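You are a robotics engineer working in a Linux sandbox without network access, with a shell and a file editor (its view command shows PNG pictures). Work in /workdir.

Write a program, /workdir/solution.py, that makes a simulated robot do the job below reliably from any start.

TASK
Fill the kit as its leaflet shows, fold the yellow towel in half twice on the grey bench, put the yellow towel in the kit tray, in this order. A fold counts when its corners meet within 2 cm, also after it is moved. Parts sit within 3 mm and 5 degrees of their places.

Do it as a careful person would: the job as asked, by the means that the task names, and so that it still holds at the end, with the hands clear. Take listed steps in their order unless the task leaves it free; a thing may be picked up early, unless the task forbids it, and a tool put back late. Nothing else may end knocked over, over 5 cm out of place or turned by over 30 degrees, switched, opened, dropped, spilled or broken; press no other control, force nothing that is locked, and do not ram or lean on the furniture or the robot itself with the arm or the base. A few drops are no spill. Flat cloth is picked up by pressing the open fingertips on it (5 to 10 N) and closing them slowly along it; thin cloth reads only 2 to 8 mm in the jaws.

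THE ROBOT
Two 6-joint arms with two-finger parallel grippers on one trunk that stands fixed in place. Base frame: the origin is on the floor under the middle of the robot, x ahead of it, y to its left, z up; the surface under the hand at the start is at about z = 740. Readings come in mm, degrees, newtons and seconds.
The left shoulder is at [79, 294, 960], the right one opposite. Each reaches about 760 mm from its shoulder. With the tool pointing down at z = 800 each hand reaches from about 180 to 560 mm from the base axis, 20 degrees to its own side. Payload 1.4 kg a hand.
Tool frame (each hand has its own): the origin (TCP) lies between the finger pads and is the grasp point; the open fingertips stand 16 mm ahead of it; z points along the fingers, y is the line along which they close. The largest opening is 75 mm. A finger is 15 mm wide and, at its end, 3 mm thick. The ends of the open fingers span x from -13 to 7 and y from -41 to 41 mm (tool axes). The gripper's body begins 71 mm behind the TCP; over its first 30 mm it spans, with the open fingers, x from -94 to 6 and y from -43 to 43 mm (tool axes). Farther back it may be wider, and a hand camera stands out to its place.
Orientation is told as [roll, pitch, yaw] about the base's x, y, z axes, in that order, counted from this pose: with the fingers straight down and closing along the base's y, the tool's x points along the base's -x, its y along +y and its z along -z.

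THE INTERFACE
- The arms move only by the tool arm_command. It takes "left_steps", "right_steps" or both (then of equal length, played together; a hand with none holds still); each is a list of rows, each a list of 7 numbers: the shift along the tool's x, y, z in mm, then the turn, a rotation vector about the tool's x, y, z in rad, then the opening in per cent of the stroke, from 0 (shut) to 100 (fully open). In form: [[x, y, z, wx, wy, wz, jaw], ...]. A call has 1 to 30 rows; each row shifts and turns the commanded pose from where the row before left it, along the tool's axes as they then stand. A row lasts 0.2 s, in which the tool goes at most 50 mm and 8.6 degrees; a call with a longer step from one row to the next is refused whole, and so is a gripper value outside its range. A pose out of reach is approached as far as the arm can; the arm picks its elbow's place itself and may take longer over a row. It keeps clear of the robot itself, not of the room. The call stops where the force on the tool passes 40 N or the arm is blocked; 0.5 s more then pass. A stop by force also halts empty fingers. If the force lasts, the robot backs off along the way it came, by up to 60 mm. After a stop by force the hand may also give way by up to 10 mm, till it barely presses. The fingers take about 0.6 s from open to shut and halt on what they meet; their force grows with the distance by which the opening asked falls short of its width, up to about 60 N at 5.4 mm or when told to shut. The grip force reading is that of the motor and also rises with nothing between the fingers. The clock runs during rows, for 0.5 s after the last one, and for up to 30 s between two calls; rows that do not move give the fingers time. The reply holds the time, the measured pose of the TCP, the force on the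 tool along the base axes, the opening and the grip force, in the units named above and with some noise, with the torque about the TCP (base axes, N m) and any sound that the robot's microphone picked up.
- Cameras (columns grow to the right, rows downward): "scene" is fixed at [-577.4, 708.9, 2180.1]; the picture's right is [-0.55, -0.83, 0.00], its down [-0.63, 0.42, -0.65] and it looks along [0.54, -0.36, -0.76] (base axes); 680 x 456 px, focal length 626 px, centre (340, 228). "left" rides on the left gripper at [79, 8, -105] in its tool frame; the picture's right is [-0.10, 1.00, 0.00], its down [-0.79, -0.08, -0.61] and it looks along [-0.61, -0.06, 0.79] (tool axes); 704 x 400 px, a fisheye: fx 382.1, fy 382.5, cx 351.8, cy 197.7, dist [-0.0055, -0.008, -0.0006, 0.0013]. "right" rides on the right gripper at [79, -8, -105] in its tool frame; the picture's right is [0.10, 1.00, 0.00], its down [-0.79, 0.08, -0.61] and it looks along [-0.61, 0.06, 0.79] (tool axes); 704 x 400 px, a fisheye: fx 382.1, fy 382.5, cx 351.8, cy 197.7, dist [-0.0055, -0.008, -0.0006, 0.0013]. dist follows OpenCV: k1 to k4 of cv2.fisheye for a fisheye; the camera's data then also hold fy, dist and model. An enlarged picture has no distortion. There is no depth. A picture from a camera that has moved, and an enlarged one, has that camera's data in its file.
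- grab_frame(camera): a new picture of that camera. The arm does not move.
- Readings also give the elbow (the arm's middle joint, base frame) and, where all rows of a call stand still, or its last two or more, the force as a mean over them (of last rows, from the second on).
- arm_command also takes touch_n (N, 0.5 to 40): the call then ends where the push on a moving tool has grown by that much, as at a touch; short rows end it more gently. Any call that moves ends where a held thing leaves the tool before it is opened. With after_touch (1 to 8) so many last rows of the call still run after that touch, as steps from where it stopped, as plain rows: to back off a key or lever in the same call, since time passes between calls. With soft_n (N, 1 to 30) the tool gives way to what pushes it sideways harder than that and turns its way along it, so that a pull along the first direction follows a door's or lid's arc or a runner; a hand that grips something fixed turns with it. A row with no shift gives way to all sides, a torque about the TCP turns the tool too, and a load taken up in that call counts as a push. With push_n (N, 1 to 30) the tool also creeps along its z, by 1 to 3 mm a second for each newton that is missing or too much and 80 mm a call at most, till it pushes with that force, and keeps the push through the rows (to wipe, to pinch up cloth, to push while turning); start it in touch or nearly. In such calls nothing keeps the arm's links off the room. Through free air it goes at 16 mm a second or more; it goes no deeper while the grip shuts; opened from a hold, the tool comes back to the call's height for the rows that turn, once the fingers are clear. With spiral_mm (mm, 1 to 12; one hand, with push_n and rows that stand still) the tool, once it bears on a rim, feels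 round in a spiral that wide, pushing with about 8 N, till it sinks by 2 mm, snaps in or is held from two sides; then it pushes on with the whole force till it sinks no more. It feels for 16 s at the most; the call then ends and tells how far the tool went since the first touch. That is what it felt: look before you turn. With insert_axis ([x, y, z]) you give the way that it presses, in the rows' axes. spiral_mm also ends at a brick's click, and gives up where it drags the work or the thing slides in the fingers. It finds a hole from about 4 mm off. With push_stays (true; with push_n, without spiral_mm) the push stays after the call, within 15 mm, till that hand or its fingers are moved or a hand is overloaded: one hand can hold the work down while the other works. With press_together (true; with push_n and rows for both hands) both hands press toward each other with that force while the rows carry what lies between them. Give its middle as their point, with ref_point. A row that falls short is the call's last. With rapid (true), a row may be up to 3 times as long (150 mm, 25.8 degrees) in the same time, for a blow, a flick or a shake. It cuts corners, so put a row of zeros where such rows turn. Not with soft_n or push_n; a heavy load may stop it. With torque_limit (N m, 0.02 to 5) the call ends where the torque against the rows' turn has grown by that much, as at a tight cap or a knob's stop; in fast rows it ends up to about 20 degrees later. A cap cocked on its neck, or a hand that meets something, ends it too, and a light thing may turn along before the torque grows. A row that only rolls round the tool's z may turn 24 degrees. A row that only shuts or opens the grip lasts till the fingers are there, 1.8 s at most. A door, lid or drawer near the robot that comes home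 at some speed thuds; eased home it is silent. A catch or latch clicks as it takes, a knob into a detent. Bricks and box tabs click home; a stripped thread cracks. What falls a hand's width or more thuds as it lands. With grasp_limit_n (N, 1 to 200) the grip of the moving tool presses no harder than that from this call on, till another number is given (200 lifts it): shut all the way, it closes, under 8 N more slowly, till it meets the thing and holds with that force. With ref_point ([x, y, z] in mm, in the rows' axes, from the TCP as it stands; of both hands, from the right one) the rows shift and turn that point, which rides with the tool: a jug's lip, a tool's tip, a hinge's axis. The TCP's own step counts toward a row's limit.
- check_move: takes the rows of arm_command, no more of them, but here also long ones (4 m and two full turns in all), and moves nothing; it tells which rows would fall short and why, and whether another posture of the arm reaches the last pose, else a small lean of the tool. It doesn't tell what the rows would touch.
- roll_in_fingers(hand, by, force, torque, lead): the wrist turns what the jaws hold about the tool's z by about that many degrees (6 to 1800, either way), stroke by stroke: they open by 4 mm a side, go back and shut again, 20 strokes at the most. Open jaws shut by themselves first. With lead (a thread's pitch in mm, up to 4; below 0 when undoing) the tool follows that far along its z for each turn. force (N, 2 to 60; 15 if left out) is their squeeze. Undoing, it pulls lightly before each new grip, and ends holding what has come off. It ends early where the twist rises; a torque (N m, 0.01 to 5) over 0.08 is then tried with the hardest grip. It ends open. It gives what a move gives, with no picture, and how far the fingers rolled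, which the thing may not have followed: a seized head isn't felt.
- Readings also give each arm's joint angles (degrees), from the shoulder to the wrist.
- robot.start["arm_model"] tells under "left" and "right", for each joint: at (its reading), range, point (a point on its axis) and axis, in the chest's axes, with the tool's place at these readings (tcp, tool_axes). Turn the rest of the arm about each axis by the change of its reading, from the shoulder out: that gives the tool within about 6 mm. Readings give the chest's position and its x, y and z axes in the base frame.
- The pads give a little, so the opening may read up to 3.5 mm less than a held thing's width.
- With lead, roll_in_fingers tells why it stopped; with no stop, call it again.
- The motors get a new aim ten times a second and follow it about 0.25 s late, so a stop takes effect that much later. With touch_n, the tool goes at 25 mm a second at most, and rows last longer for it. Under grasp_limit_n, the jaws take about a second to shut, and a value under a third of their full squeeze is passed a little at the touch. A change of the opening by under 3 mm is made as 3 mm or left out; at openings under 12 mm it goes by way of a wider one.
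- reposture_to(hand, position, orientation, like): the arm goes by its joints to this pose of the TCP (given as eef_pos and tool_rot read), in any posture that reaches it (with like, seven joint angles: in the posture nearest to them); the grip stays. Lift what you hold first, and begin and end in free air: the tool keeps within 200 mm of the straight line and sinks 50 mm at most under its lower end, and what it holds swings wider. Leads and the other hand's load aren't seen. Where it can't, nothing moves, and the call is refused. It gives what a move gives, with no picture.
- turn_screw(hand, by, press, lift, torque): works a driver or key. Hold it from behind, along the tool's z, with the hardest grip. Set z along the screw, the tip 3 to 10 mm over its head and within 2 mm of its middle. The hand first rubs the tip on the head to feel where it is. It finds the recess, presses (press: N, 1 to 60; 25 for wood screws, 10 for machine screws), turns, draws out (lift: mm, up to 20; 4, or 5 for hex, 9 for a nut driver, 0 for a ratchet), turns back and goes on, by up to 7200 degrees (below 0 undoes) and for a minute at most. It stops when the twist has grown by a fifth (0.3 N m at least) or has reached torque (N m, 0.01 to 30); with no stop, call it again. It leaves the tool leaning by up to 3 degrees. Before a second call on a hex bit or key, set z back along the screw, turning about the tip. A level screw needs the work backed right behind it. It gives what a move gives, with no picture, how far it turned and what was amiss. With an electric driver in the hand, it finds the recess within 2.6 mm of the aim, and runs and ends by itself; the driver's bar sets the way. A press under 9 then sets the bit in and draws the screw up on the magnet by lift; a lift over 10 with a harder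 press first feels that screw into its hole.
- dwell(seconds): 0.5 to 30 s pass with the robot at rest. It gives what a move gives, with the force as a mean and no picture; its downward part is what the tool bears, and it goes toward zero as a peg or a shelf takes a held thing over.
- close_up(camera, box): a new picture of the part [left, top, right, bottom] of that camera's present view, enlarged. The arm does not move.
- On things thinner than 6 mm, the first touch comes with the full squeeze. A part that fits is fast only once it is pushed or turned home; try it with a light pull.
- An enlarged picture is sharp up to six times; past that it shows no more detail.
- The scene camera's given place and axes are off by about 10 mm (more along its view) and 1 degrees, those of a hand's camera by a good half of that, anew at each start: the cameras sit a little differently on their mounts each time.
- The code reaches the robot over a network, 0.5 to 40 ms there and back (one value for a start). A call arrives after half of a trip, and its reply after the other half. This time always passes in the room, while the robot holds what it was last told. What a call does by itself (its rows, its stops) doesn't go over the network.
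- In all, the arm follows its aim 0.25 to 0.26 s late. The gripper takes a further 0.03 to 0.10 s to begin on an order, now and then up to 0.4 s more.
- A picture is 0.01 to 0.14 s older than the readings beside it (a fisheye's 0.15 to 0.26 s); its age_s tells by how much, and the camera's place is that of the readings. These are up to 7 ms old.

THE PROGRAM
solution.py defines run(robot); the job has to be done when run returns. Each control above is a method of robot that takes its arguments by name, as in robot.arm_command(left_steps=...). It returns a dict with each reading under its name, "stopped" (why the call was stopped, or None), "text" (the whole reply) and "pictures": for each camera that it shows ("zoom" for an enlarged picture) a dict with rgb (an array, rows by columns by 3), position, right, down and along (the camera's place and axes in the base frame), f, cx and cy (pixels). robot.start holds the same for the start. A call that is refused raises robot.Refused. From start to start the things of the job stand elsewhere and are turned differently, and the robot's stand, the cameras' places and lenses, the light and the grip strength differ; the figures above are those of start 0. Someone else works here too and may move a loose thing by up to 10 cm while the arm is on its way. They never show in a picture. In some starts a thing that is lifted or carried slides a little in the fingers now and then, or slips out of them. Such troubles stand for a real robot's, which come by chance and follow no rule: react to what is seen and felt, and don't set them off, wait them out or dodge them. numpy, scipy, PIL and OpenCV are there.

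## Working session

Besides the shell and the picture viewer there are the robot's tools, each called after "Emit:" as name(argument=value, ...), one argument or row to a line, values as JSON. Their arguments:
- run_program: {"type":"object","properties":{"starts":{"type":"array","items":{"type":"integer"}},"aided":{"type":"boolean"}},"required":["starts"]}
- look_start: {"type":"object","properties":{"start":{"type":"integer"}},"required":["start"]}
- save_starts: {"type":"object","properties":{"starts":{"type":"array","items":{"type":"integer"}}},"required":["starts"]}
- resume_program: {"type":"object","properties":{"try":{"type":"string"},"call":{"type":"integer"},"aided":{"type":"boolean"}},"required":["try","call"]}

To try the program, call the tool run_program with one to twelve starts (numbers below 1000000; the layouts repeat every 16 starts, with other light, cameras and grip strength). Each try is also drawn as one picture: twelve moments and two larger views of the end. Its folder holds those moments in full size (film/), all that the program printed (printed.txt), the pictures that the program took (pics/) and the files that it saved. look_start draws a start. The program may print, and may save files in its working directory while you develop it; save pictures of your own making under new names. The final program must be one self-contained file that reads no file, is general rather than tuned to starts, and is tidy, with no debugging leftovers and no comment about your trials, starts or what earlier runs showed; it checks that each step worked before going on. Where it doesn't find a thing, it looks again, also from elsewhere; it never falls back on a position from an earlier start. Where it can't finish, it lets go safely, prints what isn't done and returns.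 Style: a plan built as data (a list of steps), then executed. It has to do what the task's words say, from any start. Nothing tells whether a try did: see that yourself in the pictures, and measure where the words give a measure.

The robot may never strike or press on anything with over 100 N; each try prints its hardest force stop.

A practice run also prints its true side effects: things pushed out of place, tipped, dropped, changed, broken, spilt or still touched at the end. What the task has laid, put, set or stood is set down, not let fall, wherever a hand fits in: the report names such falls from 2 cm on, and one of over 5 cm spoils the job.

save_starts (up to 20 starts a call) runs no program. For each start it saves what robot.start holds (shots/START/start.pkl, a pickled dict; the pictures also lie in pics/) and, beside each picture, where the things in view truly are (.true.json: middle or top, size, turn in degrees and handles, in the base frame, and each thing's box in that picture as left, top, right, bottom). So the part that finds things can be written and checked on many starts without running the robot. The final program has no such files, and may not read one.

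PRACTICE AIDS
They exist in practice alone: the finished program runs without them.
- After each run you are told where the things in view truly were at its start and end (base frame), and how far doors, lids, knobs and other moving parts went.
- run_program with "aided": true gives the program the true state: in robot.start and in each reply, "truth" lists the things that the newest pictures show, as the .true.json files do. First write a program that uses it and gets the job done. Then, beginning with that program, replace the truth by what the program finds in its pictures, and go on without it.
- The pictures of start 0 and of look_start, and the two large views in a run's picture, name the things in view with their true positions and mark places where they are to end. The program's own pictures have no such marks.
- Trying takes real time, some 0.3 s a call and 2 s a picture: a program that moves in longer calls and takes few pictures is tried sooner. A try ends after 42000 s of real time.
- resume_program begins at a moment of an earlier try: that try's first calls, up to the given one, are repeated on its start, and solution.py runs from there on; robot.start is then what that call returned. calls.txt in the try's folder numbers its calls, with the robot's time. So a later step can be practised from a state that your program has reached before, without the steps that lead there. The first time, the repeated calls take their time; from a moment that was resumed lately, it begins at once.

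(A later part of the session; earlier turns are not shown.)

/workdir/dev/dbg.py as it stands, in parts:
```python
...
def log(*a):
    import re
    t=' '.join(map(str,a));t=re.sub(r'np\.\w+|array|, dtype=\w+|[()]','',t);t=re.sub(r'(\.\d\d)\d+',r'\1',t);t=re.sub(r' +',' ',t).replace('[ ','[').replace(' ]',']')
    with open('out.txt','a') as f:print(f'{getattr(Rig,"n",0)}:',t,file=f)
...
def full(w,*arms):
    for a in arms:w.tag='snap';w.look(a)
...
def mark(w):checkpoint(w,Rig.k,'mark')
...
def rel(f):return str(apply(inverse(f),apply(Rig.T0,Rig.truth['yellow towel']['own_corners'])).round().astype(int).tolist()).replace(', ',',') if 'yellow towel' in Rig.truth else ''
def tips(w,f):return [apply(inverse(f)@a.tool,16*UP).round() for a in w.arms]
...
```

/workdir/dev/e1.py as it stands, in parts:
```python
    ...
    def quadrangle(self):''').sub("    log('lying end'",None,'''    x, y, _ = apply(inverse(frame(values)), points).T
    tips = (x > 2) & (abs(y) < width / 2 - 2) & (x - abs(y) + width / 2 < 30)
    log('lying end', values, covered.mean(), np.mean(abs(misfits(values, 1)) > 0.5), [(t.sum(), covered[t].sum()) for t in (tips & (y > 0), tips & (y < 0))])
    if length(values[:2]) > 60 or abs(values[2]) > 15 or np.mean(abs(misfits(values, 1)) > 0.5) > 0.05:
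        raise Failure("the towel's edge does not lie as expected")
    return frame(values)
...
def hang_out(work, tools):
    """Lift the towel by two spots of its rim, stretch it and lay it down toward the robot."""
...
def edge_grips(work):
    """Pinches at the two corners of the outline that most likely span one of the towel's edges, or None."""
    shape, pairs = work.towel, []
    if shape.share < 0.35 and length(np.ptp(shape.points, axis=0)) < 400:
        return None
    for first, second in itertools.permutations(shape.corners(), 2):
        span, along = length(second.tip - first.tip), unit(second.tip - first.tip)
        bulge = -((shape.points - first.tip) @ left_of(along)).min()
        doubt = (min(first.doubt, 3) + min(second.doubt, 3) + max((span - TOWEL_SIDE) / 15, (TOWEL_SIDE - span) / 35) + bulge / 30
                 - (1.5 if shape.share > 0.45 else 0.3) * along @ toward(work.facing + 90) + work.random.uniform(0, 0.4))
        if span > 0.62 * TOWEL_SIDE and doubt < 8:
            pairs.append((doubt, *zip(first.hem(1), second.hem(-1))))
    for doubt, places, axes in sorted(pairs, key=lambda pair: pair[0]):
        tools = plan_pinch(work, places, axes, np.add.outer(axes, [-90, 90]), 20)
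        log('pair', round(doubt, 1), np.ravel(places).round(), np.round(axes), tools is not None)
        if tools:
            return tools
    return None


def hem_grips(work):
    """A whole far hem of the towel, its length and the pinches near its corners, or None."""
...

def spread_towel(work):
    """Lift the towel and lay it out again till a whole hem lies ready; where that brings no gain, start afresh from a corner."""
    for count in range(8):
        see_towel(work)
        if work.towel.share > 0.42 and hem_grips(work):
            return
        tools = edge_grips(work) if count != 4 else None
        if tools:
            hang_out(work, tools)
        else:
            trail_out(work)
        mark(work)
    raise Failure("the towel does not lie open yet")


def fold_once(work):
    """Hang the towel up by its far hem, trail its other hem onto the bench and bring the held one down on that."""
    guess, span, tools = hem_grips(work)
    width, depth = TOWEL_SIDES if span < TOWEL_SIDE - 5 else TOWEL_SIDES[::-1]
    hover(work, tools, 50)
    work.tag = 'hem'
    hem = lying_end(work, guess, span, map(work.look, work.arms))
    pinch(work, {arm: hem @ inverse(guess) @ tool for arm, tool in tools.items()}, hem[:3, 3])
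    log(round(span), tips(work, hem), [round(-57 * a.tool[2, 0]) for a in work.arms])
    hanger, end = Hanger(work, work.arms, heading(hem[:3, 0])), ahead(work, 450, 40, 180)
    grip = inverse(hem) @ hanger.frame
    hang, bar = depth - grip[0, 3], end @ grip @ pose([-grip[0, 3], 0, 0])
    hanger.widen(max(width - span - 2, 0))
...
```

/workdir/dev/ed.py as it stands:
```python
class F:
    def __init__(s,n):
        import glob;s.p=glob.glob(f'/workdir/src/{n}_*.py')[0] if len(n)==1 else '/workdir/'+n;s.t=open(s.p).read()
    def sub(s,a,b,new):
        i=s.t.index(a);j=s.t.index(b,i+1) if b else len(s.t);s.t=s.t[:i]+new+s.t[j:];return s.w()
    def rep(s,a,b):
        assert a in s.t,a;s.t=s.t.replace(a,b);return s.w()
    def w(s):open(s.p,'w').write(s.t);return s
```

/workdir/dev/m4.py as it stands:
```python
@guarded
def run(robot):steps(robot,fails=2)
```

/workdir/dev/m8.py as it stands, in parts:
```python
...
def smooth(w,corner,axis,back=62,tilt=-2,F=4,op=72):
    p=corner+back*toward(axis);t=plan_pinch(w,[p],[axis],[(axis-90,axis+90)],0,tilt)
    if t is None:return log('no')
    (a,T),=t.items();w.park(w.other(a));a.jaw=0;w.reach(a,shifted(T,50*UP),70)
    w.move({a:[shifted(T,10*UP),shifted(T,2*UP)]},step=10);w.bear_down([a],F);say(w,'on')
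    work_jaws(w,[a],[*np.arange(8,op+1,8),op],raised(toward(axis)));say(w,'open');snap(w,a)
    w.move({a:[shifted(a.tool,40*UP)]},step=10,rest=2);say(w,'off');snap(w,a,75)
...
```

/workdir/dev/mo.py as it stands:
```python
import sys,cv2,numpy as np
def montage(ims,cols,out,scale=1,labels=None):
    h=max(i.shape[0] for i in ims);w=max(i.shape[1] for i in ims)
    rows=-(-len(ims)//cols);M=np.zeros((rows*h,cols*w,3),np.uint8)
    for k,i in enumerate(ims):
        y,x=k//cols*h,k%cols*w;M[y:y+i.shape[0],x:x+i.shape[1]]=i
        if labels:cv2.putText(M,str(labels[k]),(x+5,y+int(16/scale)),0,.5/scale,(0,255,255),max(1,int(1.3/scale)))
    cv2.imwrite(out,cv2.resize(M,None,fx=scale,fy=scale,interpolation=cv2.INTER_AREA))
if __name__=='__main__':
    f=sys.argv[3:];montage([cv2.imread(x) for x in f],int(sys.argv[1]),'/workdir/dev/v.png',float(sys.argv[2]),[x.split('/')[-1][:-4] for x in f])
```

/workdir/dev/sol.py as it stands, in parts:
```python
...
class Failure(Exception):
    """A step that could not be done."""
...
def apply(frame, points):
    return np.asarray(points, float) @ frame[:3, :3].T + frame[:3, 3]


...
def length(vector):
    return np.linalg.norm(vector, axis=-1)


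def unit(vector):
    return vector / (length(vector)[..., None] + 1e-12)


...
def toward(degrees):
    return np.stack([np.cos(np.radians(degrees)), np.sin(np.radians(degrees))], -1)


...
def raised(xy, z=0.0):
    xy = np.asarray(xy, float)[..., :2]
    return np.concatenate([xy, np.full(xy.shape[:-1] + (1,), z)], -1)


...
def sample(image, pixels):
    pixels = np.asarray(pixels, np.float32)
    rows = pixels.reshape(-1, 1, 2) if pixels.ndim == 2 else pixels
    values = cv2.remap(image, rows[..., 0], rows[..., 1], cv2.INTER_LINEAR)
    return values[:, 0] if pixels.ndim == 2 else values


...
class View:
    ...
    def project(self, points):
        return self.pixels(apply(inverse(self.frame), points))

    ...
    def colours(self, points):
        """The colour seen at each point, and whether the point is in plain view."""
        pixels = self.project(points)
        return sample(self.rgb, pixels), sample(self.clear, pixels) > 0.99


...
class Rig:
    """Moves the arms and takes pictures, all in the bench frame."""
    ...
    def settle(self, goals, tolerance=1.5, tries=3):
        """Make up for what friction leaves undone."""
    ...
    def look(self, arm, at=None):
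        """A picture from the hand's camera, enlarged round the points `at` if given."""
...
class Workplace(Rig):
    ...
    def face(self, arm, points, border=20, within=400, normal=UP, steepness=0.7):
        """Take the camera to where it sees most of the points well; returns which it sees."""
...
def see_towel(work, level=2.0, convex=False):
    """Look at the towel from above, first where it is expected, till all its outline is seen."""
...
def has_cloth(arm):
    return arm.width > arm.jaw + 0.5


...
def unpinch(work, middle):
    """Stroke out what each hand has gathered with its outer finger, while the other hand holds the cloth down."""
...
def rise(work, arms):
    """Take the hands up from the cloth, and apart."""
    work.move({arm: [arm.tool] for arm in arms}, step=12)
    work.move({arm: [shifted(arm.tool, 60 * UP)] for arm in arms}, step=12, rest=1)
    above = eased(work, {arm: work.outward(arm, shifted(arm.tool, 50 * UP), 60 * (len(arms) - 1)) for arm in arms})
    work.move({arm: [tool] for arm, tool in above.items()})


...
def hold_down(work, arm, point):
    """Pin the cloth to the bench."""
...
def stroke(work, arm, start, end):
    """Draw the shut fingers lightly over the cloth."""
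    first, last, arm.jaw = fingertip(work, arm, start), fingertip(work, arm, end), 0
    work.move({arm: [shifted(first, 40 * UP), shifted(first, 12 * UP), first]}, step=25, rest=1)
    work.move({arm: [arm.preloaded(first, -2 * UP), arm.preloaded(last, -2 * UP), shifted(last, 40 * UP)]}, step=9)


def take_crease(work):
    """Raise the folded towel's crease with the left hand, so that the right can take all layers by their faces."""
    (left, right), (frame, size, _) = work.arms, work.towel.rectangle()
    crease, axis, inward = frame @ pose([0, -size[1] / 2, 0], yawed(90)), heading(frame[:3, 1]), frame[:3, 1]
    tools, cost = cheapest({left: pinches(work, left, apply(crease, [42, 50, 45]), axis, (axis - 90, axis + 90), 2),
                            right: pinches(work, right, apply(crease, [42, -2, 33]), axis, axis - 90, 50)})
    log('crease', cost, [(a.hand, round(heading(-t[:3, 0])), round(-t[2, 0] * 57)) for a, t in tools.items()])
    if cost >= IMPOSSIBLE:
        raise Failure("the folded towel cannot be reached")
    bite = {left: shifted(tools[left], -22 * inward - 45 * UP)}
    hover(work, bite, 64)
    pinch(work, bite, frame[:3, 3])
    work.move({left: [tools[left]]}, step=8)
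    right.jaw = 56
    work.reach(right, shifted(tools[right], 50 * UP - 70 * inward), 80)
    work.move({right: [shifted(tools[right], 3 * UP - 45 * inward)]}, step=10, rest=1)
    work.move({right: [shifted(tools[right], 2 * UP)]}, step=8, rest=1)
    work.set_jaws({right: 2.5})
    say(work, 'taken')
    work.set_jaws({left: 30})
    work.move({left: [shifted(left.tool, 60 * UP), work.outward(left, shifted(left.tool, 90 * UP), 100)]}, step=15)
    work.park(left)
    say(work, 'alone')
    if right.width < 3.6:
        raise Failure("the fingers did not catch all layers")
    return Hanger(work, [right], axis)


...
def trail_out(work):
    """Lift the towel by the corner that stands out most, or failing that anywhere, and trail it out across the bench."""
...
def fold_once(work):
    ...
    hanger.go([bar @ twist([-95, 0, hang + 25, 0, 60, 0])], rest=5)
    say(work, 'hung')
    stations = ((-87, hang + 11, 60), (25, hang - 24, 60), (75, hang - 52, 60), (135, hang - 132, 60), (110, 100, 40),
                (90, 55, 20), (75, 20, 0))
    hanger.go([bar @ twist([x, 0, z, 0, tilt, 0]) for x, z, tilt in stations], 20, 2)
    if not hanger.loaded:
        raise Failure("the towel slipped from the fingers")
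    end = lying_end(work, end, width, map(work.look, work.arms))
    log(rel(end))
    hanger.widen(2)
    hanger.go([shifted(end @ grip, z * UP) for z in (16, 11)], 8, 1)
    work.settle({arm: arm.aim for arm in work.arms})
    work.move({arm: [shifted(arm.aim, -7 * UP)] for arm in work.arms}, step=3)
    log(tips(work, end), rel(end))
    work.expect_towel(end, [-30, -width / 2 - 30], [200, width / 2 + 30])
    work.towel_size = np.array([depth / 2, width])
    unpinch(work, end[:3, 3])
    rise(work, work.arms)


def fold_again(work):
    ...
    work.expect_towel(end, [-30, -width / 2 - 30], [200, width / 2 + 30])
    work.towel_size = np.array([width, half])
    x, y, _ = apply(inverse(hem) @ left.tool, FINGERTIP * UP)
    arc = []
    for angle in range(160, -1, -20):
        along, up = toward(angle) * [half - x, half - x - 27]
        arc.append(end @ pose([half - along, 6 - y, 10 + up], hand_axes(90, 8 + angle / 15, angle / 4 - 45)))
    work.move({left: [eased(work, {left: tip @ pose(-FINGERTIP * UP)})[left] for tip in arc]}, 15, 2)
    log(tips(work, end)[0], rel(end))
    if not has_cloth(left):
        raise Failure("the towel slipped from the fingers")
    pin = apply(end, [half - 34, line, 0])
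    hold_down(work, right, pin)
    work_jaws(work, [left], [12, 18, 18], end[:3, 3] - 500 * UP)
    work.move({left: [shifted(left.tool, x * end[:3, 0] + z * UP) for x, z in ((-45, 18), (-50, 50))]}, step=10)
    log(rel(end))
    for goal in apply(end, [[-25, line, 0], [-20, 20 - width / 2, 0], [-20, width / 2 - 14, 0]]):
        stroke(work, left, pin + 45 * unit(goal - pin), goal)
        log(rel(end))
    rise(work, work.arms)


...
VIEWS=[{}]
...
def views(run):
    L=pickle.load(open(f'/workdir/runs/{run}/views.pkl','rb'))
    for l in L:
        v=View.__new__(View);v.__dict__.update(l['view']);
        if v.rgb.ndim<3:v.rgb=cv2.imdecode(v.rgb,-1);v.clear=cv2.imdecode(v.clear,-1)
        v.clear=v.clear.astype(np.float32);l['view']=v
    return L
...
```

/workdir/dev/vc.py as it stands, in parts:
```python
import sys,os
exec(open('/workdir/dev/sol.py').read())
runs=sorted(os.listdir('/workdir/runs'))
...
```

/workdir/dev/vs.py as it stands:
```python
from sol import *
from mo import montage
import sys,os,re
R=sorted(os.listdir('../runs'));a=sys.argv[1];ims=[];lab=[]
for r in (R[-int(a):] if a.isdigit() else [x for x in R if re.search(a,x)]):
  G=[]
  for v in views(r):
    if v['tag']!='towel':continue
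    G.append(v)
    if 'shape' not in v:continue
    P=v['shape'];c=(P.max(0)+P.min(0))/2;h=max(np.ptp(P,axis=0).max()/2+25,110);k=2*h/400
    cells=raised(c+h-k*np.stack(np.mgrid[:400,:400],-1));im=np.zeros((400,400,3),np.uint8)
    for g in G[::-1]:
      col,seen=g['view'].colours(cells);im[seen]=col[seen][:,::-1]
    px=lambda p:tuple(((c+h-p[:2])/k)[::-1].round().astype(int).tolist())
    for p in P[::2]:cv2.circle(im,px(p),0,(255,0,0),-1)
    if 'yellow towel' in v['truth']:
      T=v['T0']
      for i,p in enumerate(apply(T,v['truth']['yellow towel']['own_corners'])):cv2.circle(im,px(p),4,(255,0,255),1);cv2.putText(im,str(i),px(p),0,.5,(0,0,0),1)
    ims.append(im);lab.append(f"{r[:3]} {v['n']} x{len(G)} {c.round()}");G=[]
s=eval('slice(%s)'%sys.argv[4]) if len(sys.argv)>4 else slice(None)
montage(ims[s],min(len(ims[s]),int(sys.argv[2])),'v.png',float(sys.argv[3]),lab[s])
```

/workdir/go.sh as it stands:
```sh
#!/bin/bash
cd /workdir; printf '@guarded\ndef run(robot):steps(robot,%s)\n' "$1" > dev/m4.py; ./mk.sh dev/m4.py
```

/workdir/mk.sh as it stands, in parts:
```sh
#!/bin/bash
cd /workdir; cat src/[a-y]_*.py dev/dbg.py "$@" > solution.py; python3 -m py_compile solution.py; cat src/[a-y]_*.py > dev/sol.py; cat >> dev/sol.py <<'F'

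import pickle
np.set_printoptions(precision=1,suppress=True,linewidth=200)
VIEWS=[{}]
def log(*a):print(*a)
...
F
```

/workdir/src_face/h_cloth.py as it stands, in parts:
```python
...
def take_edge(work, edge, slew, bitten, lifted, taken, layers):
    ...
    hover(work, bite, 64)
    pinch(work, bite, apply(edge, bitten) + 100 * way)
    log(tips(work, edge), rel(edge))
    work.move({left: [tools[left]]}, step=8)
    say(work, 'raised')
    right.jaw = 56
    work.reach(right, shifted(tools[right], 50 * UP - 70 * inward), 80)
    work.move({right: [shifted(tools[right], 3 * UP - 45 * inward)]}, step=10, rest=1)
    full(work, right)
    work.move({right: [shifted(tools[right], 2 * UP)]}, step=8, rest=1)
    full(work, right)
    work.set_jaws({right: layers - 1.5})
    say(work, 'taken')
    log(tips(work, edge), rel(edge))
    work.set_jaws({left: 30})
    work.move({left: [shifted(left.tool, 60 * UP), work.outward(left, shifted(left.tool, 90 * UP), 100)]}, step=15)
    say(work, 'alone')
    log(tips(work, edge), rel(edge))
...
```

```bash
cd /workdir/dev && python3 - <<'E'
from ed import F
h=F('h')
h.rep('''def take_crease(work):''','''def smooth(work, end, width):
    """Stroke the upper layer out toward each corner of the frame `end`; the left hand is holding it down."""
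    for arm, side in ((work.right, 1), (work.left, -1)):
        start, goal = apply(end, [[26, side * 70, 0], [16, side * (width / 2 + 15), 0]])
        rise(work, [arm])
        stroke(work, arm, start, goal)
        log(rel(end))
        if arm is work.right:
            hold_down(work, arm, start)


def take_crease(work):''')
h.rep('''    if right.width < 3.6:''','''    full(work, right)
    if not has_cloth(right):''')
i=F('i')
i.rep('''    unpinch(work, end[:3, 3])
''','''    unpinch(work, end[:3, 3])
    log(rel(end))
    smooth(work, end, width)
''')
i.rep('''    log(tips(work, end)[0], rel(end))
    if not has_cloth(left):''','''    work.settle({left: left.aim}, 2, 2)
    log(tips(work, end)[0], left.width, rel(end))
    if not has_cloth(left):''')
i.rep('''    hold_down(work, right, pin)
''','''    hold_down(work, right, pin)
    full(work, right)
''')
i.rep('''    log(rel(end))
    for goal in''','''    log(rel(end))
    full(work, right)
    for goal in''')
i.rep('''    if shape.share < 0.35 and length(np.ptp(shape.points, axis=0)) < 400:
        return None
''','')
i.sub('def spread_towel','def fold_once','''def spread_towel(work):
    """Lift the towel and lay it out again till a whole hem lies ready; where that brings no gain, start afresh from a corner."""
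    for count in range(10):
        see_towel(work)
        if work.towel.share > 0.58 and hem_grips(work):
            return
        tools = edge_grips(work) if count % 5 or (count == 0 and work.towel.share > 0.58) else None
        if tools:
            hang_out(work, tools)
        else:
            trail_out(work)
        mark(work)
    raise Failure("the towel does not lie open yet")


''')
d=F('dev/dbg.py')
d.t+='''    if Rig.k in(14,17):
        q=w.towel.quadrangle()[2];p=raised(q.apex+18*toward(q.inward)+45*np.array([[1,1],[1,-1],[-1,1],[-1,-1]]),5)
        w.face(a,p,within=330,normal=unit(np.r_[-toward(q.inward-30),.9]),steepness=.5);w.tag='slant';w.look(a,p);VIEWS[-1].update(outline=w.towel.points,k=Rig.k)
'''
d.w()
E
tail -8 dbg.py | cut -c1-120; cd ..; ./go.sh 'fails=3'
```

```text
def rel(f):return str(apply(inverse(f),apply(Rig.T0,Rig.truth['yellow towel']['own_corners'])).round().astype(int).tolis
def tips(w,f):return [apply(inverse(f)@a.tool,16*UP).round() for a in w.arms]
def closeups(w):
    f,size,_=w.towel.rectangle();w.tag='close';a=min(w.arms,key=w.is_parked)
    w.look(a,apply(f,raised((size/2+25)*[[1,1],[1,-1],[-1,1],[-1,-1]])));VIEWS[-1].update(outline=w.towel.points,k=Rig.k
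    if Rig.k in(14,17):
        q=w.towel.quadrangle()[2];p=raised(q.apex+18*toward(q.inward)+45*np.array([[1,1],[1,-1],[-1,1],[-1,-1]]),5)
        w.face(a,p,within=330,normal=unit(np.r_[-toward(q.inward-30),.9]),steepness=.5);w.tag='slant';w.look(a,p);VIEWS[
```

Emit:
run_program(
  starts=[0,1,12,13,14,3],
  aided=true,
)

```text
start 0: the program ran to its end; ended at 1316 s after 553 calls; force stops 0; side effects: none; picture: runs/119_start0/film.png
truly, at the start (base frame, mm): red plum stamp middle [372.0, -189.0, 760.0], turned 6.0 degrees; blue wave stamp middle [398.0, -303.0, 760.0], turned 167.0 degrees; green pine stamp middle [606.0, -168.0, 760.0], turned 37.0 degrees; purple iris stamp middle [316.0, -292.0, 760.0], turned 147.0 degrees; red ink jar middle [464.0, -340.0, 760.0], turned 137.0 degrees; blue ink jar middle [444.0, -231.0, 760.0], turned 59.0 degrees; green ink jar middle [509.0, -223.0, 760.0], turned 87.0 degrees; yellow towel middle [476.0, 320.0, 761.0], its own corners [[503.0, 335.0, 741.0], [512.0, 238.0, 748.0], [498.0, 262.0, 789.0], [377.0, 364.0, 741.0]], 28% lying open; grey bench top [585.0, 180.0, 740.0], turned 90.0 degrees; kit tray top [499.0, -5.0, 745.0], turned 90.0 degrees; kit tray middle [445.0, -5.0, 753.0], turned -90.0 degrees
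truly, at the end (base frame, mm): red plum stamp middle [316.0, -224.0, 765.0], turned -91.0 degrees; blue wave stamp middle [315.0, -276.0, 765.0], turned -91.0 degrees; green pine stamp middle [314.0, -328.0, 765.0], turned -91.0 degrees; purple iris stamp middle [312.0, -381.0, 765.0], turned -91.0 degrees; red ink jar middle [367.0, -239.0, 765.0], turned 134.0 degrees; blue ink jar middle [366.0, -303.0, 765.0], turned 134.0 degrees; green ink jar middle [365.0, -368.0, 765.0], turned 108.0 degrees; yellow towel middle [447.0, 112.0, 746.0], its own corners [[503.0, 183.0, 745.0], [521.0, 189.0, 741.0], [541.0, 185.0, 741.0], [459.0, 193.0, 745.0]], 29% lying open; grey bench top [585.0, 180.0, 740.0], turned 90.0 degrees; kit tray top [504.0, -306.0, 745.0], turned 89.0 degrees; kit leaflet middle [786.0, 47.0, 873.0], turned -83.0 degrees; kit tray middle [450.0, -305.0, 753.0], turned -91.0 degrees

start 1: the program ran to its end; ended at 1557 s after 648 calls; force stops 0; side effects: kit towel is still touched; picture: runs/119_start1/film.png
truly, at the start (base frame, mm): red plum stamp middle [551.0, -199.0, 760.0], turned -67.0 degrees; blue wave stamp middle [334.0, -167.0, 760.0], turned 156.0 degrees; green pine stamp middle [480.0, -362.0, 760.0], turned -59.0 degrees; purple iris stamp middle [310.0, -283.0, 760.0], turned 82.0 degrees; red ink jar middle [302.0, -226.0, 760.0], turned -63.0 degrees; blue ink jar middle [540.0, -277.0, 760.0], turned -150.0 degrees; green ink jar middle [447.0, -282.0, 760.0], turned 86.0 degrees; yellow towel middle [399.0, 375.0, 759.0], its own corners [[425.0, 394.0, 741.0], [435.0, 286.0, 743.0], [425.0, 311.0, 793.0], [273.0, 464.0, 741.0]], 28% lying open; grey bench top [535.0, 180.0, 740.0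], turned 90.0 degrees; kit tray top [449.0, -5.0, 745.0], turned 90.0 degrees; kit tray middle [395.0, -5.0, 753.0], turned -90.0 degrees
truly, at the end (base frame, mm): red plum stamp middle [265.0, -219.0, 765.0], turned -91.0 degrees; blue wave stamp middle [264.0, -271.0, 765.0], turned -91.0 degrees; green pine stamp middle [262.0, -323.0, 765.0], turned -91.0 degrees; purple iris stamp middle [260.0, -376.0, 765.0], turned -91.0 degrees; red ink jar middle [315.0, -235.0, 765.0], turned 10.0 degrees; blue ink jar middle [315.0, -298.0, 765.0], turned 147.0 degrees; green ink jar middle [312.0, -362.0, 765.0], turned 143.0 degrees; yellow towel middle [410.0, 104.0, 780.0], its own corners [[487.0, 150.0, 743.0], [467.0, 141.0, 741.0], [494.0, 143.0, 750.0], [487.0, 161.0, 741.0]], 18% lying open; grey bench top [535.0, 180.0, 740.0], turned 90.0 degrees; kit tray top [453.0, -302.0, 745.0], turned 89.0 degrees; kit leaflet middle [724.0, -20.0, 873.0], turned -85.0 degrees; kit tray middle [399.0, -301.0, 753.0], turned -91.0 degrees

start 12: the program ran to its end; ended at 555 s after 344 calls; force stops 0; side effects: kit towel is still touched; picture: runs/119_start12/film.png
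truly, at the start (base frame, mm): red plum stamp middle [544.0, -384.0, 760.0], turned -145.0 degrees; blue wave stamp middle [236.0, -366.0, 760.0], turned -152.0 degrees; green pine stamp middle [437.0, -390.0, 760.0], turned 10.0 degrees; purple iris stamp middle [486.0, -334.0, 760.0], turned -20.0 degrees; red ink jar middle [313.0, -261.0, 760.0], turned 162.0 degrees; blue ink jar middle [334.0, -370.0, 760.0], turned -70.0 degrees; green ink jar middle [480.0, -277.0, 760.0], turned 2.0 degrees; yellow towel middle [368.0, 324.0, 759.0], its own corners [[394.0, 341.0, 741.0], [380.0, 239.0, 746.0], [397.0, 271.0, 793.0], [275.0, 432.0, 741.0]], 26% lying open; grey bench top [535.0, 80.0, 740.0], turned 90.0 degrees; kit tray top [449.0, -105.0, 745.0], turned 90.0 degrees; kit tray middle [395.0, -105.0, 753.0], turned -90.0 degrees
truly, at the end (base frame, mm): red plum stamp middle [265.0, -317.0, 765.0], turned -92.0 degrees; blue wave stamp middle [264.0, -370.0, 765.0], turned -91.0 degrees; green pine stamp middle [262.0, -421.0, 765.0], turned -91.0 degrees; purple iris stamp middle [262.0, -473.0, 765.0], turned -91.0 degrees; red ink jar middle [314.0, -332.0, 765.0], turned 57.0 degrees; blue ink jar middle [313.0, -395.0, 765.0], turned -13.0 degrees; green ink jar middle [312.0, -461.0, 765.0], turned -74.0 degrees; yellow towel middle [378.0, 9.0, 755.0], its own corners [[335.0, 188.0, 745.0], [457.0, 17.0, 766.0], [413.0, -17.0, 741.0], [331.0, -52.0, 741.0]], 36% lying open; grey bench top [535.0, 80.0, 740.0], turned 90.0 degrees; kit tray top [453.0, -399.0, 745.0], turned 89.0 degrees; kit tray middle [399.0, -398.0, 753.0], turned -91.0 degrees

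start 13: the program ran to its end; ended at 1961 s after 774 calls; force stops 0; side effects: none; picture: runs/119_start13/film.png
truly, at the start (base frame, mm): red plum stamp middle [718.0, -157.0, 760.0], turned -113.0 degrees; blue wave stamp middle [350.0, -208.0, 760.0], turned 11.0 degrees; green pine stamp middle [687.0, -241.0, 760.0], turned -31.0 degrees; purple iris stamp middle [463.0, -267.0, 760.0], turned -54.0 degrees; red ink jar middle [565.0, -260.0, 760.0], turned 40.0 degrees; blue ink jar middle [496.0, -368.0, 760.0], turned 31.0 degrees; green ink jar middle [362.0, -284.0, 760.0], turned -12.0 degrees; yellow towel middle [428.0, 282.0, 761.0], its own corners [[457.0, 287.0, 741.0], [433.0, 188.0, 755.0], [425.0, 210.0, 794.0], [332.0, 401.0, 741.0]], 28% lying open; grey bench top [585.0, 130.0, 740.0], turned 90.0 degrees; kit tray top [499.0, -55.0, 745.0], turned 90.0 degrees; kit tray middle [445.0, -55.0, 753.0], turned -90.0 degrees
truly, at the end (base frame, mm): red plum stamp middle [315.0, -272.0, 765.0], turned -90.0 degrees; blue wave stamp middle [314.0, -324.0, 765.0], turned -90.0 degrees; green pine stamp middle [313.0, -377.0, 765.0], turned -91.0 degrees; purple iris stamp middle [313.0, -429.0, 765.0], turned -90.0 degrees; red ink jar middle [365.0, -287.0, 765.0], turned -63.0 degrees; blue ink jar middle [365.0, -351.0, 765.0], turned 75.0 degrees; green ink jar middle [364.0, -416.0, 765.0], turned -28.0 degrees; yellow towel middle [488.0, 57.0, 758.0], its own corners [[496.0, 165.0, 789.0], [487.0, 143.0, 741.0], [419.0, 2.0, 751.0], [481.0, -71.0, 763.0]], 24% lying open; grey bench top [585.0, 130.0, 740.0], turned 90.0 degrees; kit tray top [504.0, -352.0, 745.0], turned 90.0 degrees; kit tray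 middle [450.0, -352.0, 753.0], turned -90.0 degrees; kit leaflet middle [816.0, 95.0, 873.0], turned -89.0 degrees

start 14: the program ran to its end; ended at 1859 s after 736 calls; force stops 1, the hardest at 42 N; side effects: none; picture: runs/119_start14/film.png
truly, at the start (base frame, mm): red plum stamp middle [508.0, -364.0, 760.0], turned 20.0 degrees; blue wave stamp middle [716.0, -202.0, 760.0], turned -113.0 degrees; green pine stamp middle [366.0, -326.0, 760.0], turned -123.0 degrees; purple iris stamp middle [332.0, -246.0, 760.0], turned 19.0 degrees; red ink jar middle [454.0, -298.0, 760.0], turned 61.0 degrees; blue ink jar middle [425.0, -220.0, 760.0], turned 34.0 degrees; green ink jar middle [284.0, -323.0, 760.0], turned 16.0 degrees; yellow towel middle [472.0, 237.0, 761.0], its own corners [[501.0, 253.0, 742.0], [480.0, 156.0, 746.0], [487.0, 171.0, 790.0], [400.0, 325.0, 741.0]], 25% lying open; grey bench top [585.0, 130.0, 740.0], turned 90.0 degrees; kit tray top [499.0, -55.0, 745.0], turned 90.0 degrees; kit tray middle [445.0, -55.0, 753.0], turned -90.0 degrees
truly, at the end (base frame, mm): red plum stamp middle [313.0, -271.0, 765.0], turned -92.0 degrees; blue wave stamp middle [311.0, -323.0, 765.0], turned -92.0 degrees; green pine stamp middle [309.0, -375.0, 765.0], turned -92.0 degrees; purple iris stamp middle [306.0, -427.0, 765.0], turned -92.0 degrees; red ink jar middle [363.0, -287.0, 765.0], turned 133.0 degrees; blue ink jar middle [361.0, -351.0, 765.0], turned 48.0 degrees; green ink jar middle [358.0, -416.0, 765.0], turned -46.0 degrees; yellow towel middle [436.0, 61.0, 742.0], its own corners [[560.0, 235.0, 742.0], [339.0, 202.0, 763.0], [355.0, -112.0, 747.0], [591.0, -89.0, 741.0]], 75%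 lying open; grey bench top [585.0, 130.0, 740.0], turned 90.0 degrees; kit tray top [499.0, -355.0, 745.0], turned 88.0 degrees; kit tray middle [445.0, -354.0, 753.0], turned -92.0 degrees; kit leaflet middle [743.0, 60.0, 873.0], turned -88.0 degrees
solution.py:1506: RuntimeWarning: invalid value encountered in arccos
  log('plan', destination.__name__, np.degrees(np.arccos(-tool[2, 2])))

start 3: the program ran to its end; ended at 1262 s after 565 calls; force stops 0; side effects: none; picture: runs/119_start3/film.png
truly, at the start (base frame, mm): red plum stamp middle [469.0, -462.0, 760.0], turned 153.0 degrees; blue wave stamp middle [343.0, -427.0, 760.0], turned -110.0 degrees; green pine stamp middle [434.0, -355.0, 760.0], turned -116.0 degrees; purple iris stamp middle [275.0, -371.0, 760.0], turned -157.0 degrees; red ink jar middle [602.0, -404.0, 760.0], turned 125.0 degrees; blue ink jar middle [350.0, -339.0, 760.0], turned 105.0 degrees; green ink jar middle [608.0, -285.0, 760.0], turned 156.0 degrees; yellow towel middle [365.0, 190.0, 760.0], its own corners [[384.0, 218.0, 741.0], [400.0, 116.0, 745.0], [392.0, 127.0, 783.0], [249.0, 248.0, 741.0]], 27% lying open; grey bench top [535.0, 30.0, 740.0], turned 90.0 degrees; kit tray top [449.0, -155.0, 745.0], turned 90.0 degrees; kit tray middle [395.0, -155.0, 753.0], turned -90.0 degrees
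truly, at the end (base frame, mm): red plum stamp middle [265.0, -317.0, 765.0], turned -91.0 degrees; blue wave stamp middle [264.0, -369.0, 765.0], turned -92.0 degrees; green pine stamp middle [264.0, -421.0, 765.0], turned -91.0 degrees; purple iris stamp middle [262.0, -473.0, 765.0], turned -90.0 degrees; red ink jar middle [315.0, -332.0, 765.0], turned -26.0 degrees; blue ink jar middle [314.0, -395.0, 765.0], turned 134.0 degrees; green ink jar middle [313.0, -460.0, 765.0], turned -85.0 degrees; yellow towel middle [459.0, 39.0, 743.0], its own corners [[641.0, 174.0, 741.0], [346.0, 219.0, 760.0], [345.0, -110.0, 748.0], [566.0, -151.0, 741.0]], 88% lying open; grey bench top [535.0, 30.0, 740.0], turned 90.0 degrees; kit tray top [454.0, -397.0, 745.0], turned 89.0 degrees; kit leaflet middle [741.0, -22.0, 873.0], turned -97.0 degrees; kit tray middle [400.0, -397.0, 753.0], turned -91.0 degrees
solution.py:1506: RuntimeWarning: invalid value encountered in arccos
  log('plan', destination.__name__, np.degrees(np.arccos(-tool[2, 2])))
```

```bash
cd /workdir; for r in $(ls runs | tail -6); do echo "== $r"; grep -E "shape|trail|taut|FAIL|Error|real time|hung|CP next 1[2-9]" runs/$r/out.txt | awk '/shape/{printf "%s ",$3;next} /trail/{printf "T ";next} /taut/{printf "H ";next} /hung/{printf "F1 ";next} /CP/{printf "<%s%s> ",$1,$4;next} {print}'; done
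```

```text
== 119_start0
0.27 T 0.38 H 0.62 H 0.75 H 0.87 H 272: FAIL spread the towel the hands did not get where they were sent
0.28 T 0.25 307: FAIL spread the towel the fingers did not catch the cloth
0.25 T 0.24 H 0.26 H 0.41 H 0.41 H 0.67 T 0.46 H 0.83 F1 <512:12> 0.49 <517:13> <546:14> 0.27 552: FAIL check the second fold the towel's corners do not meet
553: real time 1900
== 119_start1
0.28 T 0.34 H 0.46 H 0.86 H 0.6 F1 <298:12> 0.5 302: FAIL check the first fold the towel's corners do not meet
0.48 T 0.44 H 0.35 H 0.33 H 0.34 H 0.52 T 0.45 H 0.57 H 0.64 H 0.69 H 518: FAIL spread the towel the towel does not lie open yet
0.86 H 0.64 F1 <586:12> 0.5 <592:13> <622:14> 0.26 <630:15> 646: FAIL put the towel in the tray the fingers did not catch all layers
<648:14> 648: real time 2366
== 119_start12
0.26 T 0.43 H 0.36 H 0.44 247: FAIL spread the towel the hands did not get where they were sent
294: FAIL spread the towel the towel is nowhere to be seen
342: FAIL spread the towel the towel is nowhere to be seen
344: real time 704
== 119_start13
0.27 T 0.44 H 0.31 H 0.32 H 0.29 H 0.33 T 0.34 H 0.42 H 0.73 F1 <428:12> 0.49 <433:13> <462:14> 0.27 469: FAIL check the second fold the towel's corners do not meet
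0.27 T 0.19 H 0.22 H 0.28 T 0.31 H 0.39 T 0.39 H 0.3 H 0.62 H 0.55 H 665: FAIL spread the towel the towel does not lie open yet
0.72 H 0.79 H 0.64 H 0.76 H 0.64 769: FAIL spread the towel the hands did not get where they were sent
774: real time 3192
== 119_start14
0.22 T 0.24 H 0.47 H 0.74 F1 <311:12> 0.49 315: FAIL check the first fold the towel's corners do not meet
0.48 T 0.46 0.36 H 0.61 H 0.78 H 0.81 T 0.46 H 0.36 H 0.81 H 0.78 H 526: FAIL spread the towel the towel does not lie open yet
0.63 H 0.77 H 0.62 H 0.74 H 0.77 H 0.93 T 0.5 H 0.46 H 0.75 H 0.52 H 735: FAIL spread the towel the towel does not lie open yet
736: real time 2720
== 119_start3
193: FAIL put the ink jars in their pockets no jar that is left can be reached
233: FAIL put the ink jars in their pockets no jar that is left can be reached
0.27 T 0.46 H 0.27 H 0.37 H 0.51 H 0.43 T 0.37 H 0.46 H 0.85 561: FAIL spread the towel the fingers did not catch the cloth
565: real time 1378
```

```bash
cd /workdir/dev && python3 vs.py '119_start14' 7 0.56
```

```text
(no output)
```

View /workdir/dev/v.png

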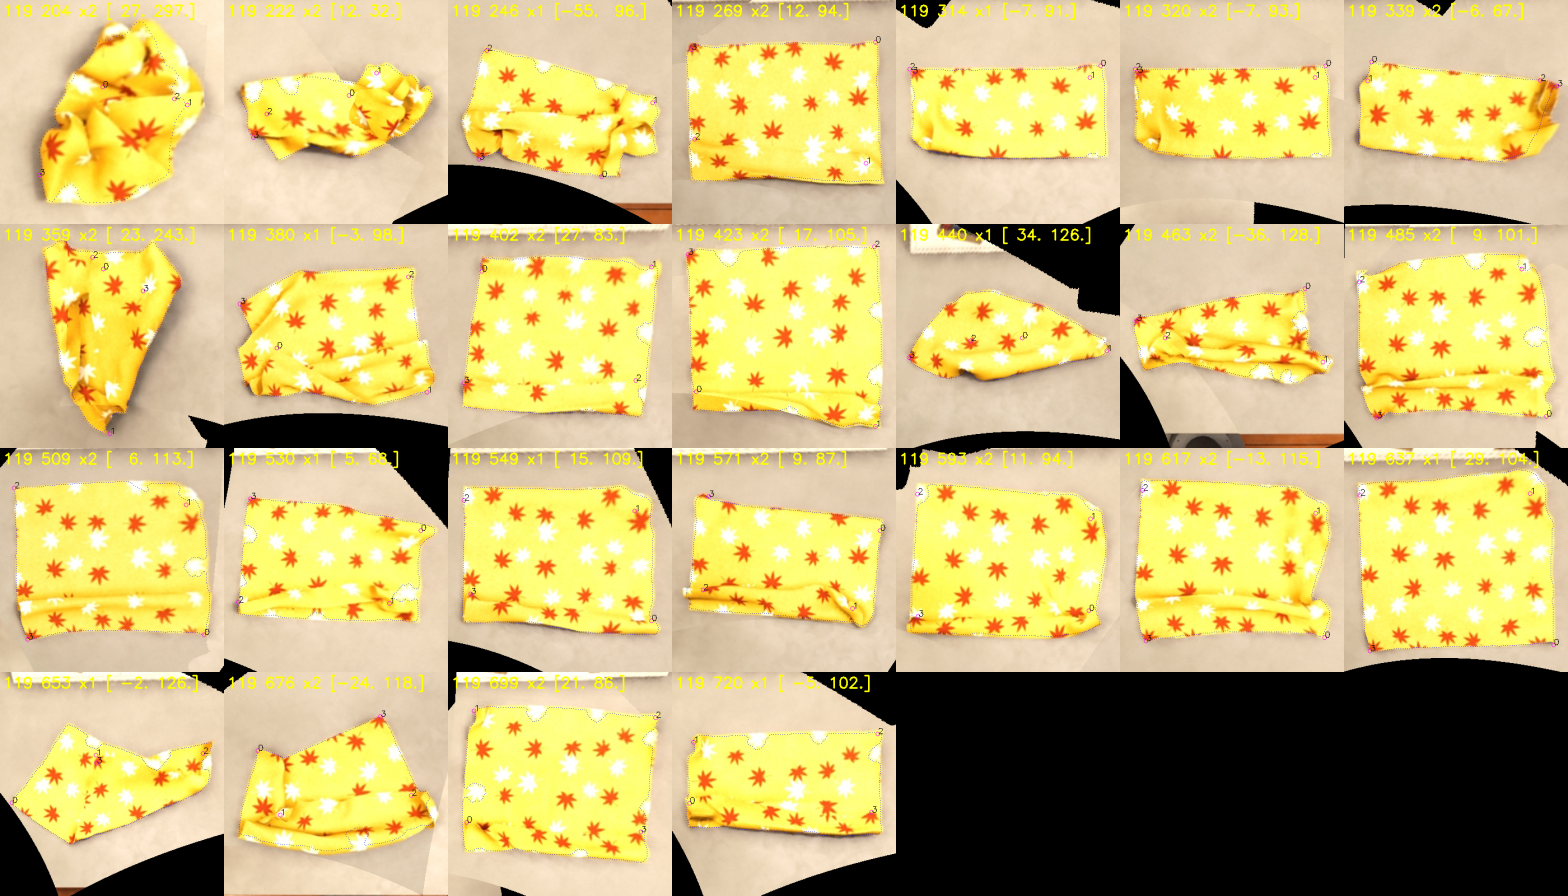

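```bash
cd /workdir/dev && python3 vs.py '119_start1$' 7 0.5 && cp v.png v1.png && python3 vs.py '119_start13' 7 0.5
```

```text
(no output)
```

View /workdir/dev/v1.png

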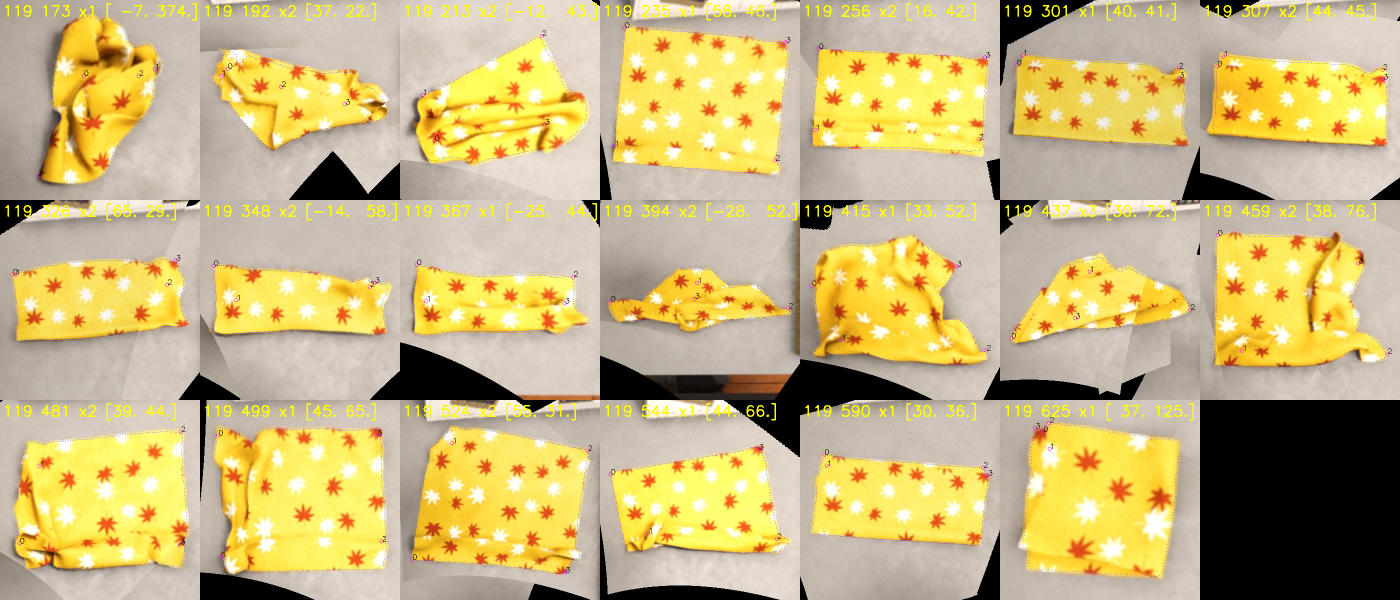

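View /workdir/dev/v.png

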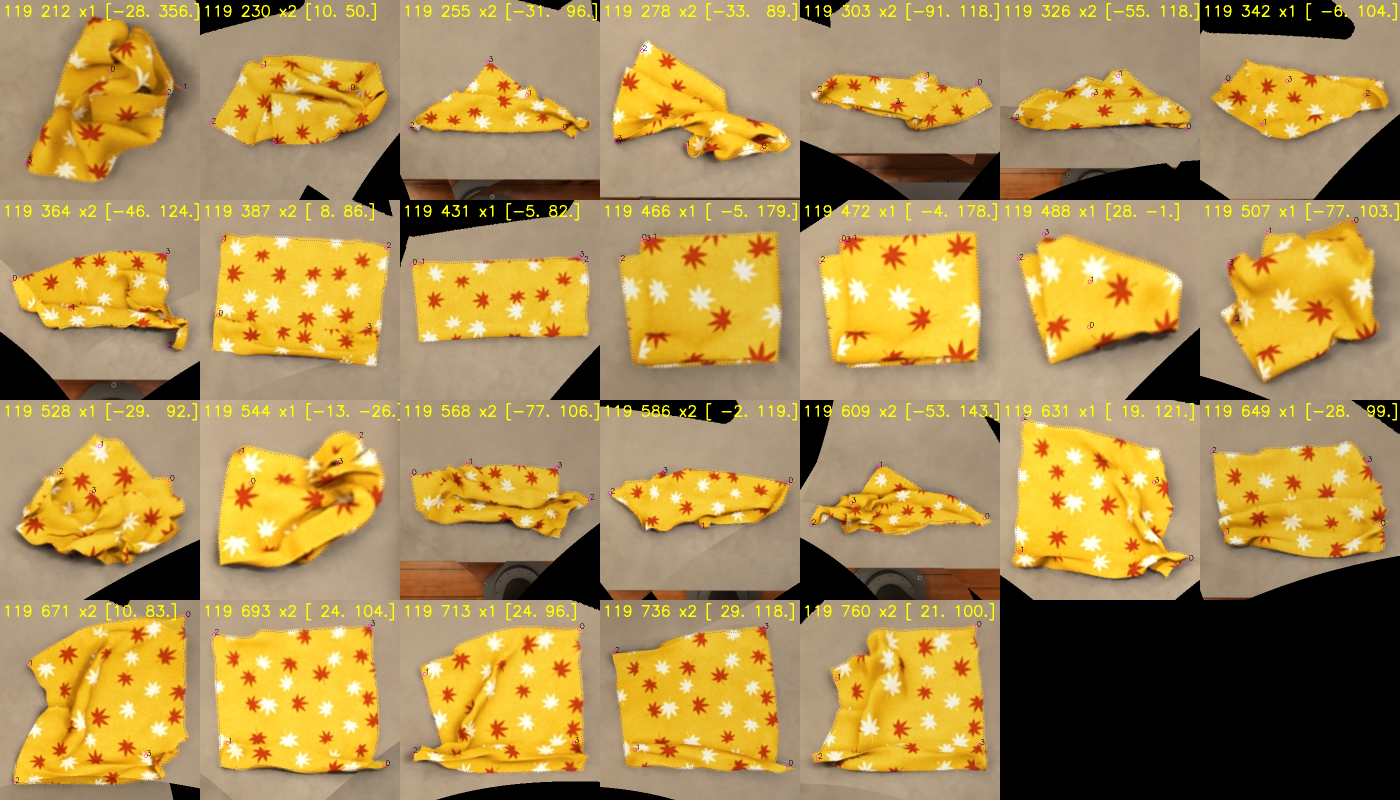

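```bash
cd /workdir/dev && cat > vq.py <<'E'
import sys,os
exec(open('/workdir/dev/sol.py').read())
out=[];N=380;cache={}
for s in sys.argv[1:]:
    r,n,i,h=s.split(':');L=cache.setdefault(r,None) or views(r);cache[r]=L;h=float(h)
    G=[l for l in L if l['tag']=='towel' and int(n)-6<=l['n']<=int(n)];l=G[-1]
    c=apply(l['T0'],l['truth']['yellow towel']['own_corners'])[int(i),:2] if i.isdigit() else np.array(eval(i),float)
    cells=raised(np.stack(np.meshgrid(c[0]+np.linspace(h,-h,N),c[1]+np.linspace(h,-h,N),indexing='ij'),-1),3)
    l=max(G,key=lambda g:g['view'].colours(cells)[1].mean())
    im=sample(l['view'].rgb,l['view'].project(cells))[...,::-1].copy();cv2.putText(im,s,(3,14),0,.5,(255,0,0));out.append(im)
while len(out)%4 and len(out)>4:out.append(out[0]*0)
cv2.imwrite('v.png',np.vstack([np.hstack(out[i:i+4]) for i in range(0,len(out),4)]))
E
python3 vq.py 119_start14:485:1:70 119_start14:593:1:70 119_start13:693:2:90 119_start1:301:2:70; cd ..; for s in 14 13 1; do echo "== $s"; grep -E "shape|shut|taut" runs/119_start$s/out.txt | awk '/shape/{printf "\n%s %s ",$1,$3;next} /shut/{printf "| %s %s ",$3,$5;next} /taut/{printf "t%d ",$4}' | tr '\n' ';'; echo; done
```

```text
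== 14
;204: 0.22 | 8.2, 29.6, ;222: 0.24 | 2.0, 2.0, t239 ;246: 0.47 | 3.9, 3.1, t255 ;269: 0.74 | 2.7, 2.7, ;314: 0.49 ;320: 0.48 | 7.0, 0.0, ;339: 0.46 | 6.2, 7.4, ;359: 0.36 | 2.7, 2.3, t245 ;380: 0.61 | 2.3, 2.3, t260 ;402: 0.78 | 2.7, 2.7, t248 ;423: 0.81 | 9.0, 21.4, ;440: 0.46 | 2.7, 4.3, t267 ;463: 0.36 | 3.1, 3.1, t263 ;485: 0.81 | 2.0, 2.3, t268 ;509: 0.78 | 3.1, 3.1, t247 ;530: 0.63 | 2.7, 13.7, t298 ;549: 0.77 | 2.7, 3.5, t255 ;571: 0.62 | 3.9, 9.8, t272 ;593: 0.74 | 2.7, 9.0, t266 ;617: 0.77 | 1.6, 2.0, t268 ;637: 0.93 | 7.4, 21.8, ;653: 0.5 | 3.5, 2.3, t286 ;676: 0.46 | 2.7, 2.7, t221 ;699: 0.75 | 10.9, 4.7, t263 ;720: 0.52 | 2.0, 2.0, t276 
== 13
;212: 0.27 | 4.0, 29.7, ;230: 0.44 | 2.3, 2.3, t364 ;255: 0.31 | 2.6, 4.6, t251 ;278: 0.32 | 14.9, 6.9, t357 ;303: 0.29 | 3.3, 3.6, t291 ;326: 0.33 | 1.7, 22.4, ;342: 0.34 | 2.6, 6.9, t239 ;364: 0.42 | 2.3, 2.3, t269 ;387: 0.73 | 2.3, 3.3, ;431: 0.49 | 3.6, 0.0, ;466: 0.27 ;472: 0.27 | 9.2, 0.0, ;488: 0.19 | 2.6, 3.3, t123 ;507: 0.22 | 2.6, 3.0, t167 ;528: 0.28 | 6.6, 21.8, ;544: 0.31 | 10.6, 7.6, t284 ;568: 0.39 | 2.6, 21.4, ;586: 0.39 | 2.6, 2.3, t231 ;609: 0.3 | 6.3, 3.3, t264 ;631: 0.62 | 4.0, 4.3, t235 ;649: 0.55 | 3.0, 7.3, t203 ;671: 0.72 | 2.3, 3.0, t246 ;693: 0.79 | 2.6, 2.6, t244 ;713: 0.64 | 3.3, 3.0, t249 ;736: 0.76 | 2.3, 2.0, t245 ;760: 0.64 | 11.6, 12.2, 
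== 1
;173: 0.28 | 6.0, 29.7, ;192: 0.34 | 4.4, 3.0, t270 ;213: 0.46 | 14.0, 2.8, t266 ;235: 0.86 | 12.7, 4.1, t279 ;256: 0.6 | 3.0, 2.8, ;301: 0.5 ;307: 0.48 | 4.8, 0.0, ;326: 0.44 | 5.1, 7.1, t275 ;348: 0.35 | 3.0, 11.3, t273 ;367: 0.33 | 7.6, 2.3, t369 ;394: 0.34 | 2.8, 3.0, t253 ;415: 0.52 | 3.0, 21.9, ;437: 0.45 | 2.5, 4.6, t202 ;459: 0.57 | 3.0, 3.2, t238 ;481: 0.64 | 2.3, 2.5, t210 ;499: 0.69 | 1.8, 2.1, t286 ;524: 0.86 | 3.5, 2.3, t261 ;544: 0.64 | 2.5, 2.8, ;590: 0.5 | 3.7, 0.0, ;625: 0.26 | 7.6, 0.0, 
```

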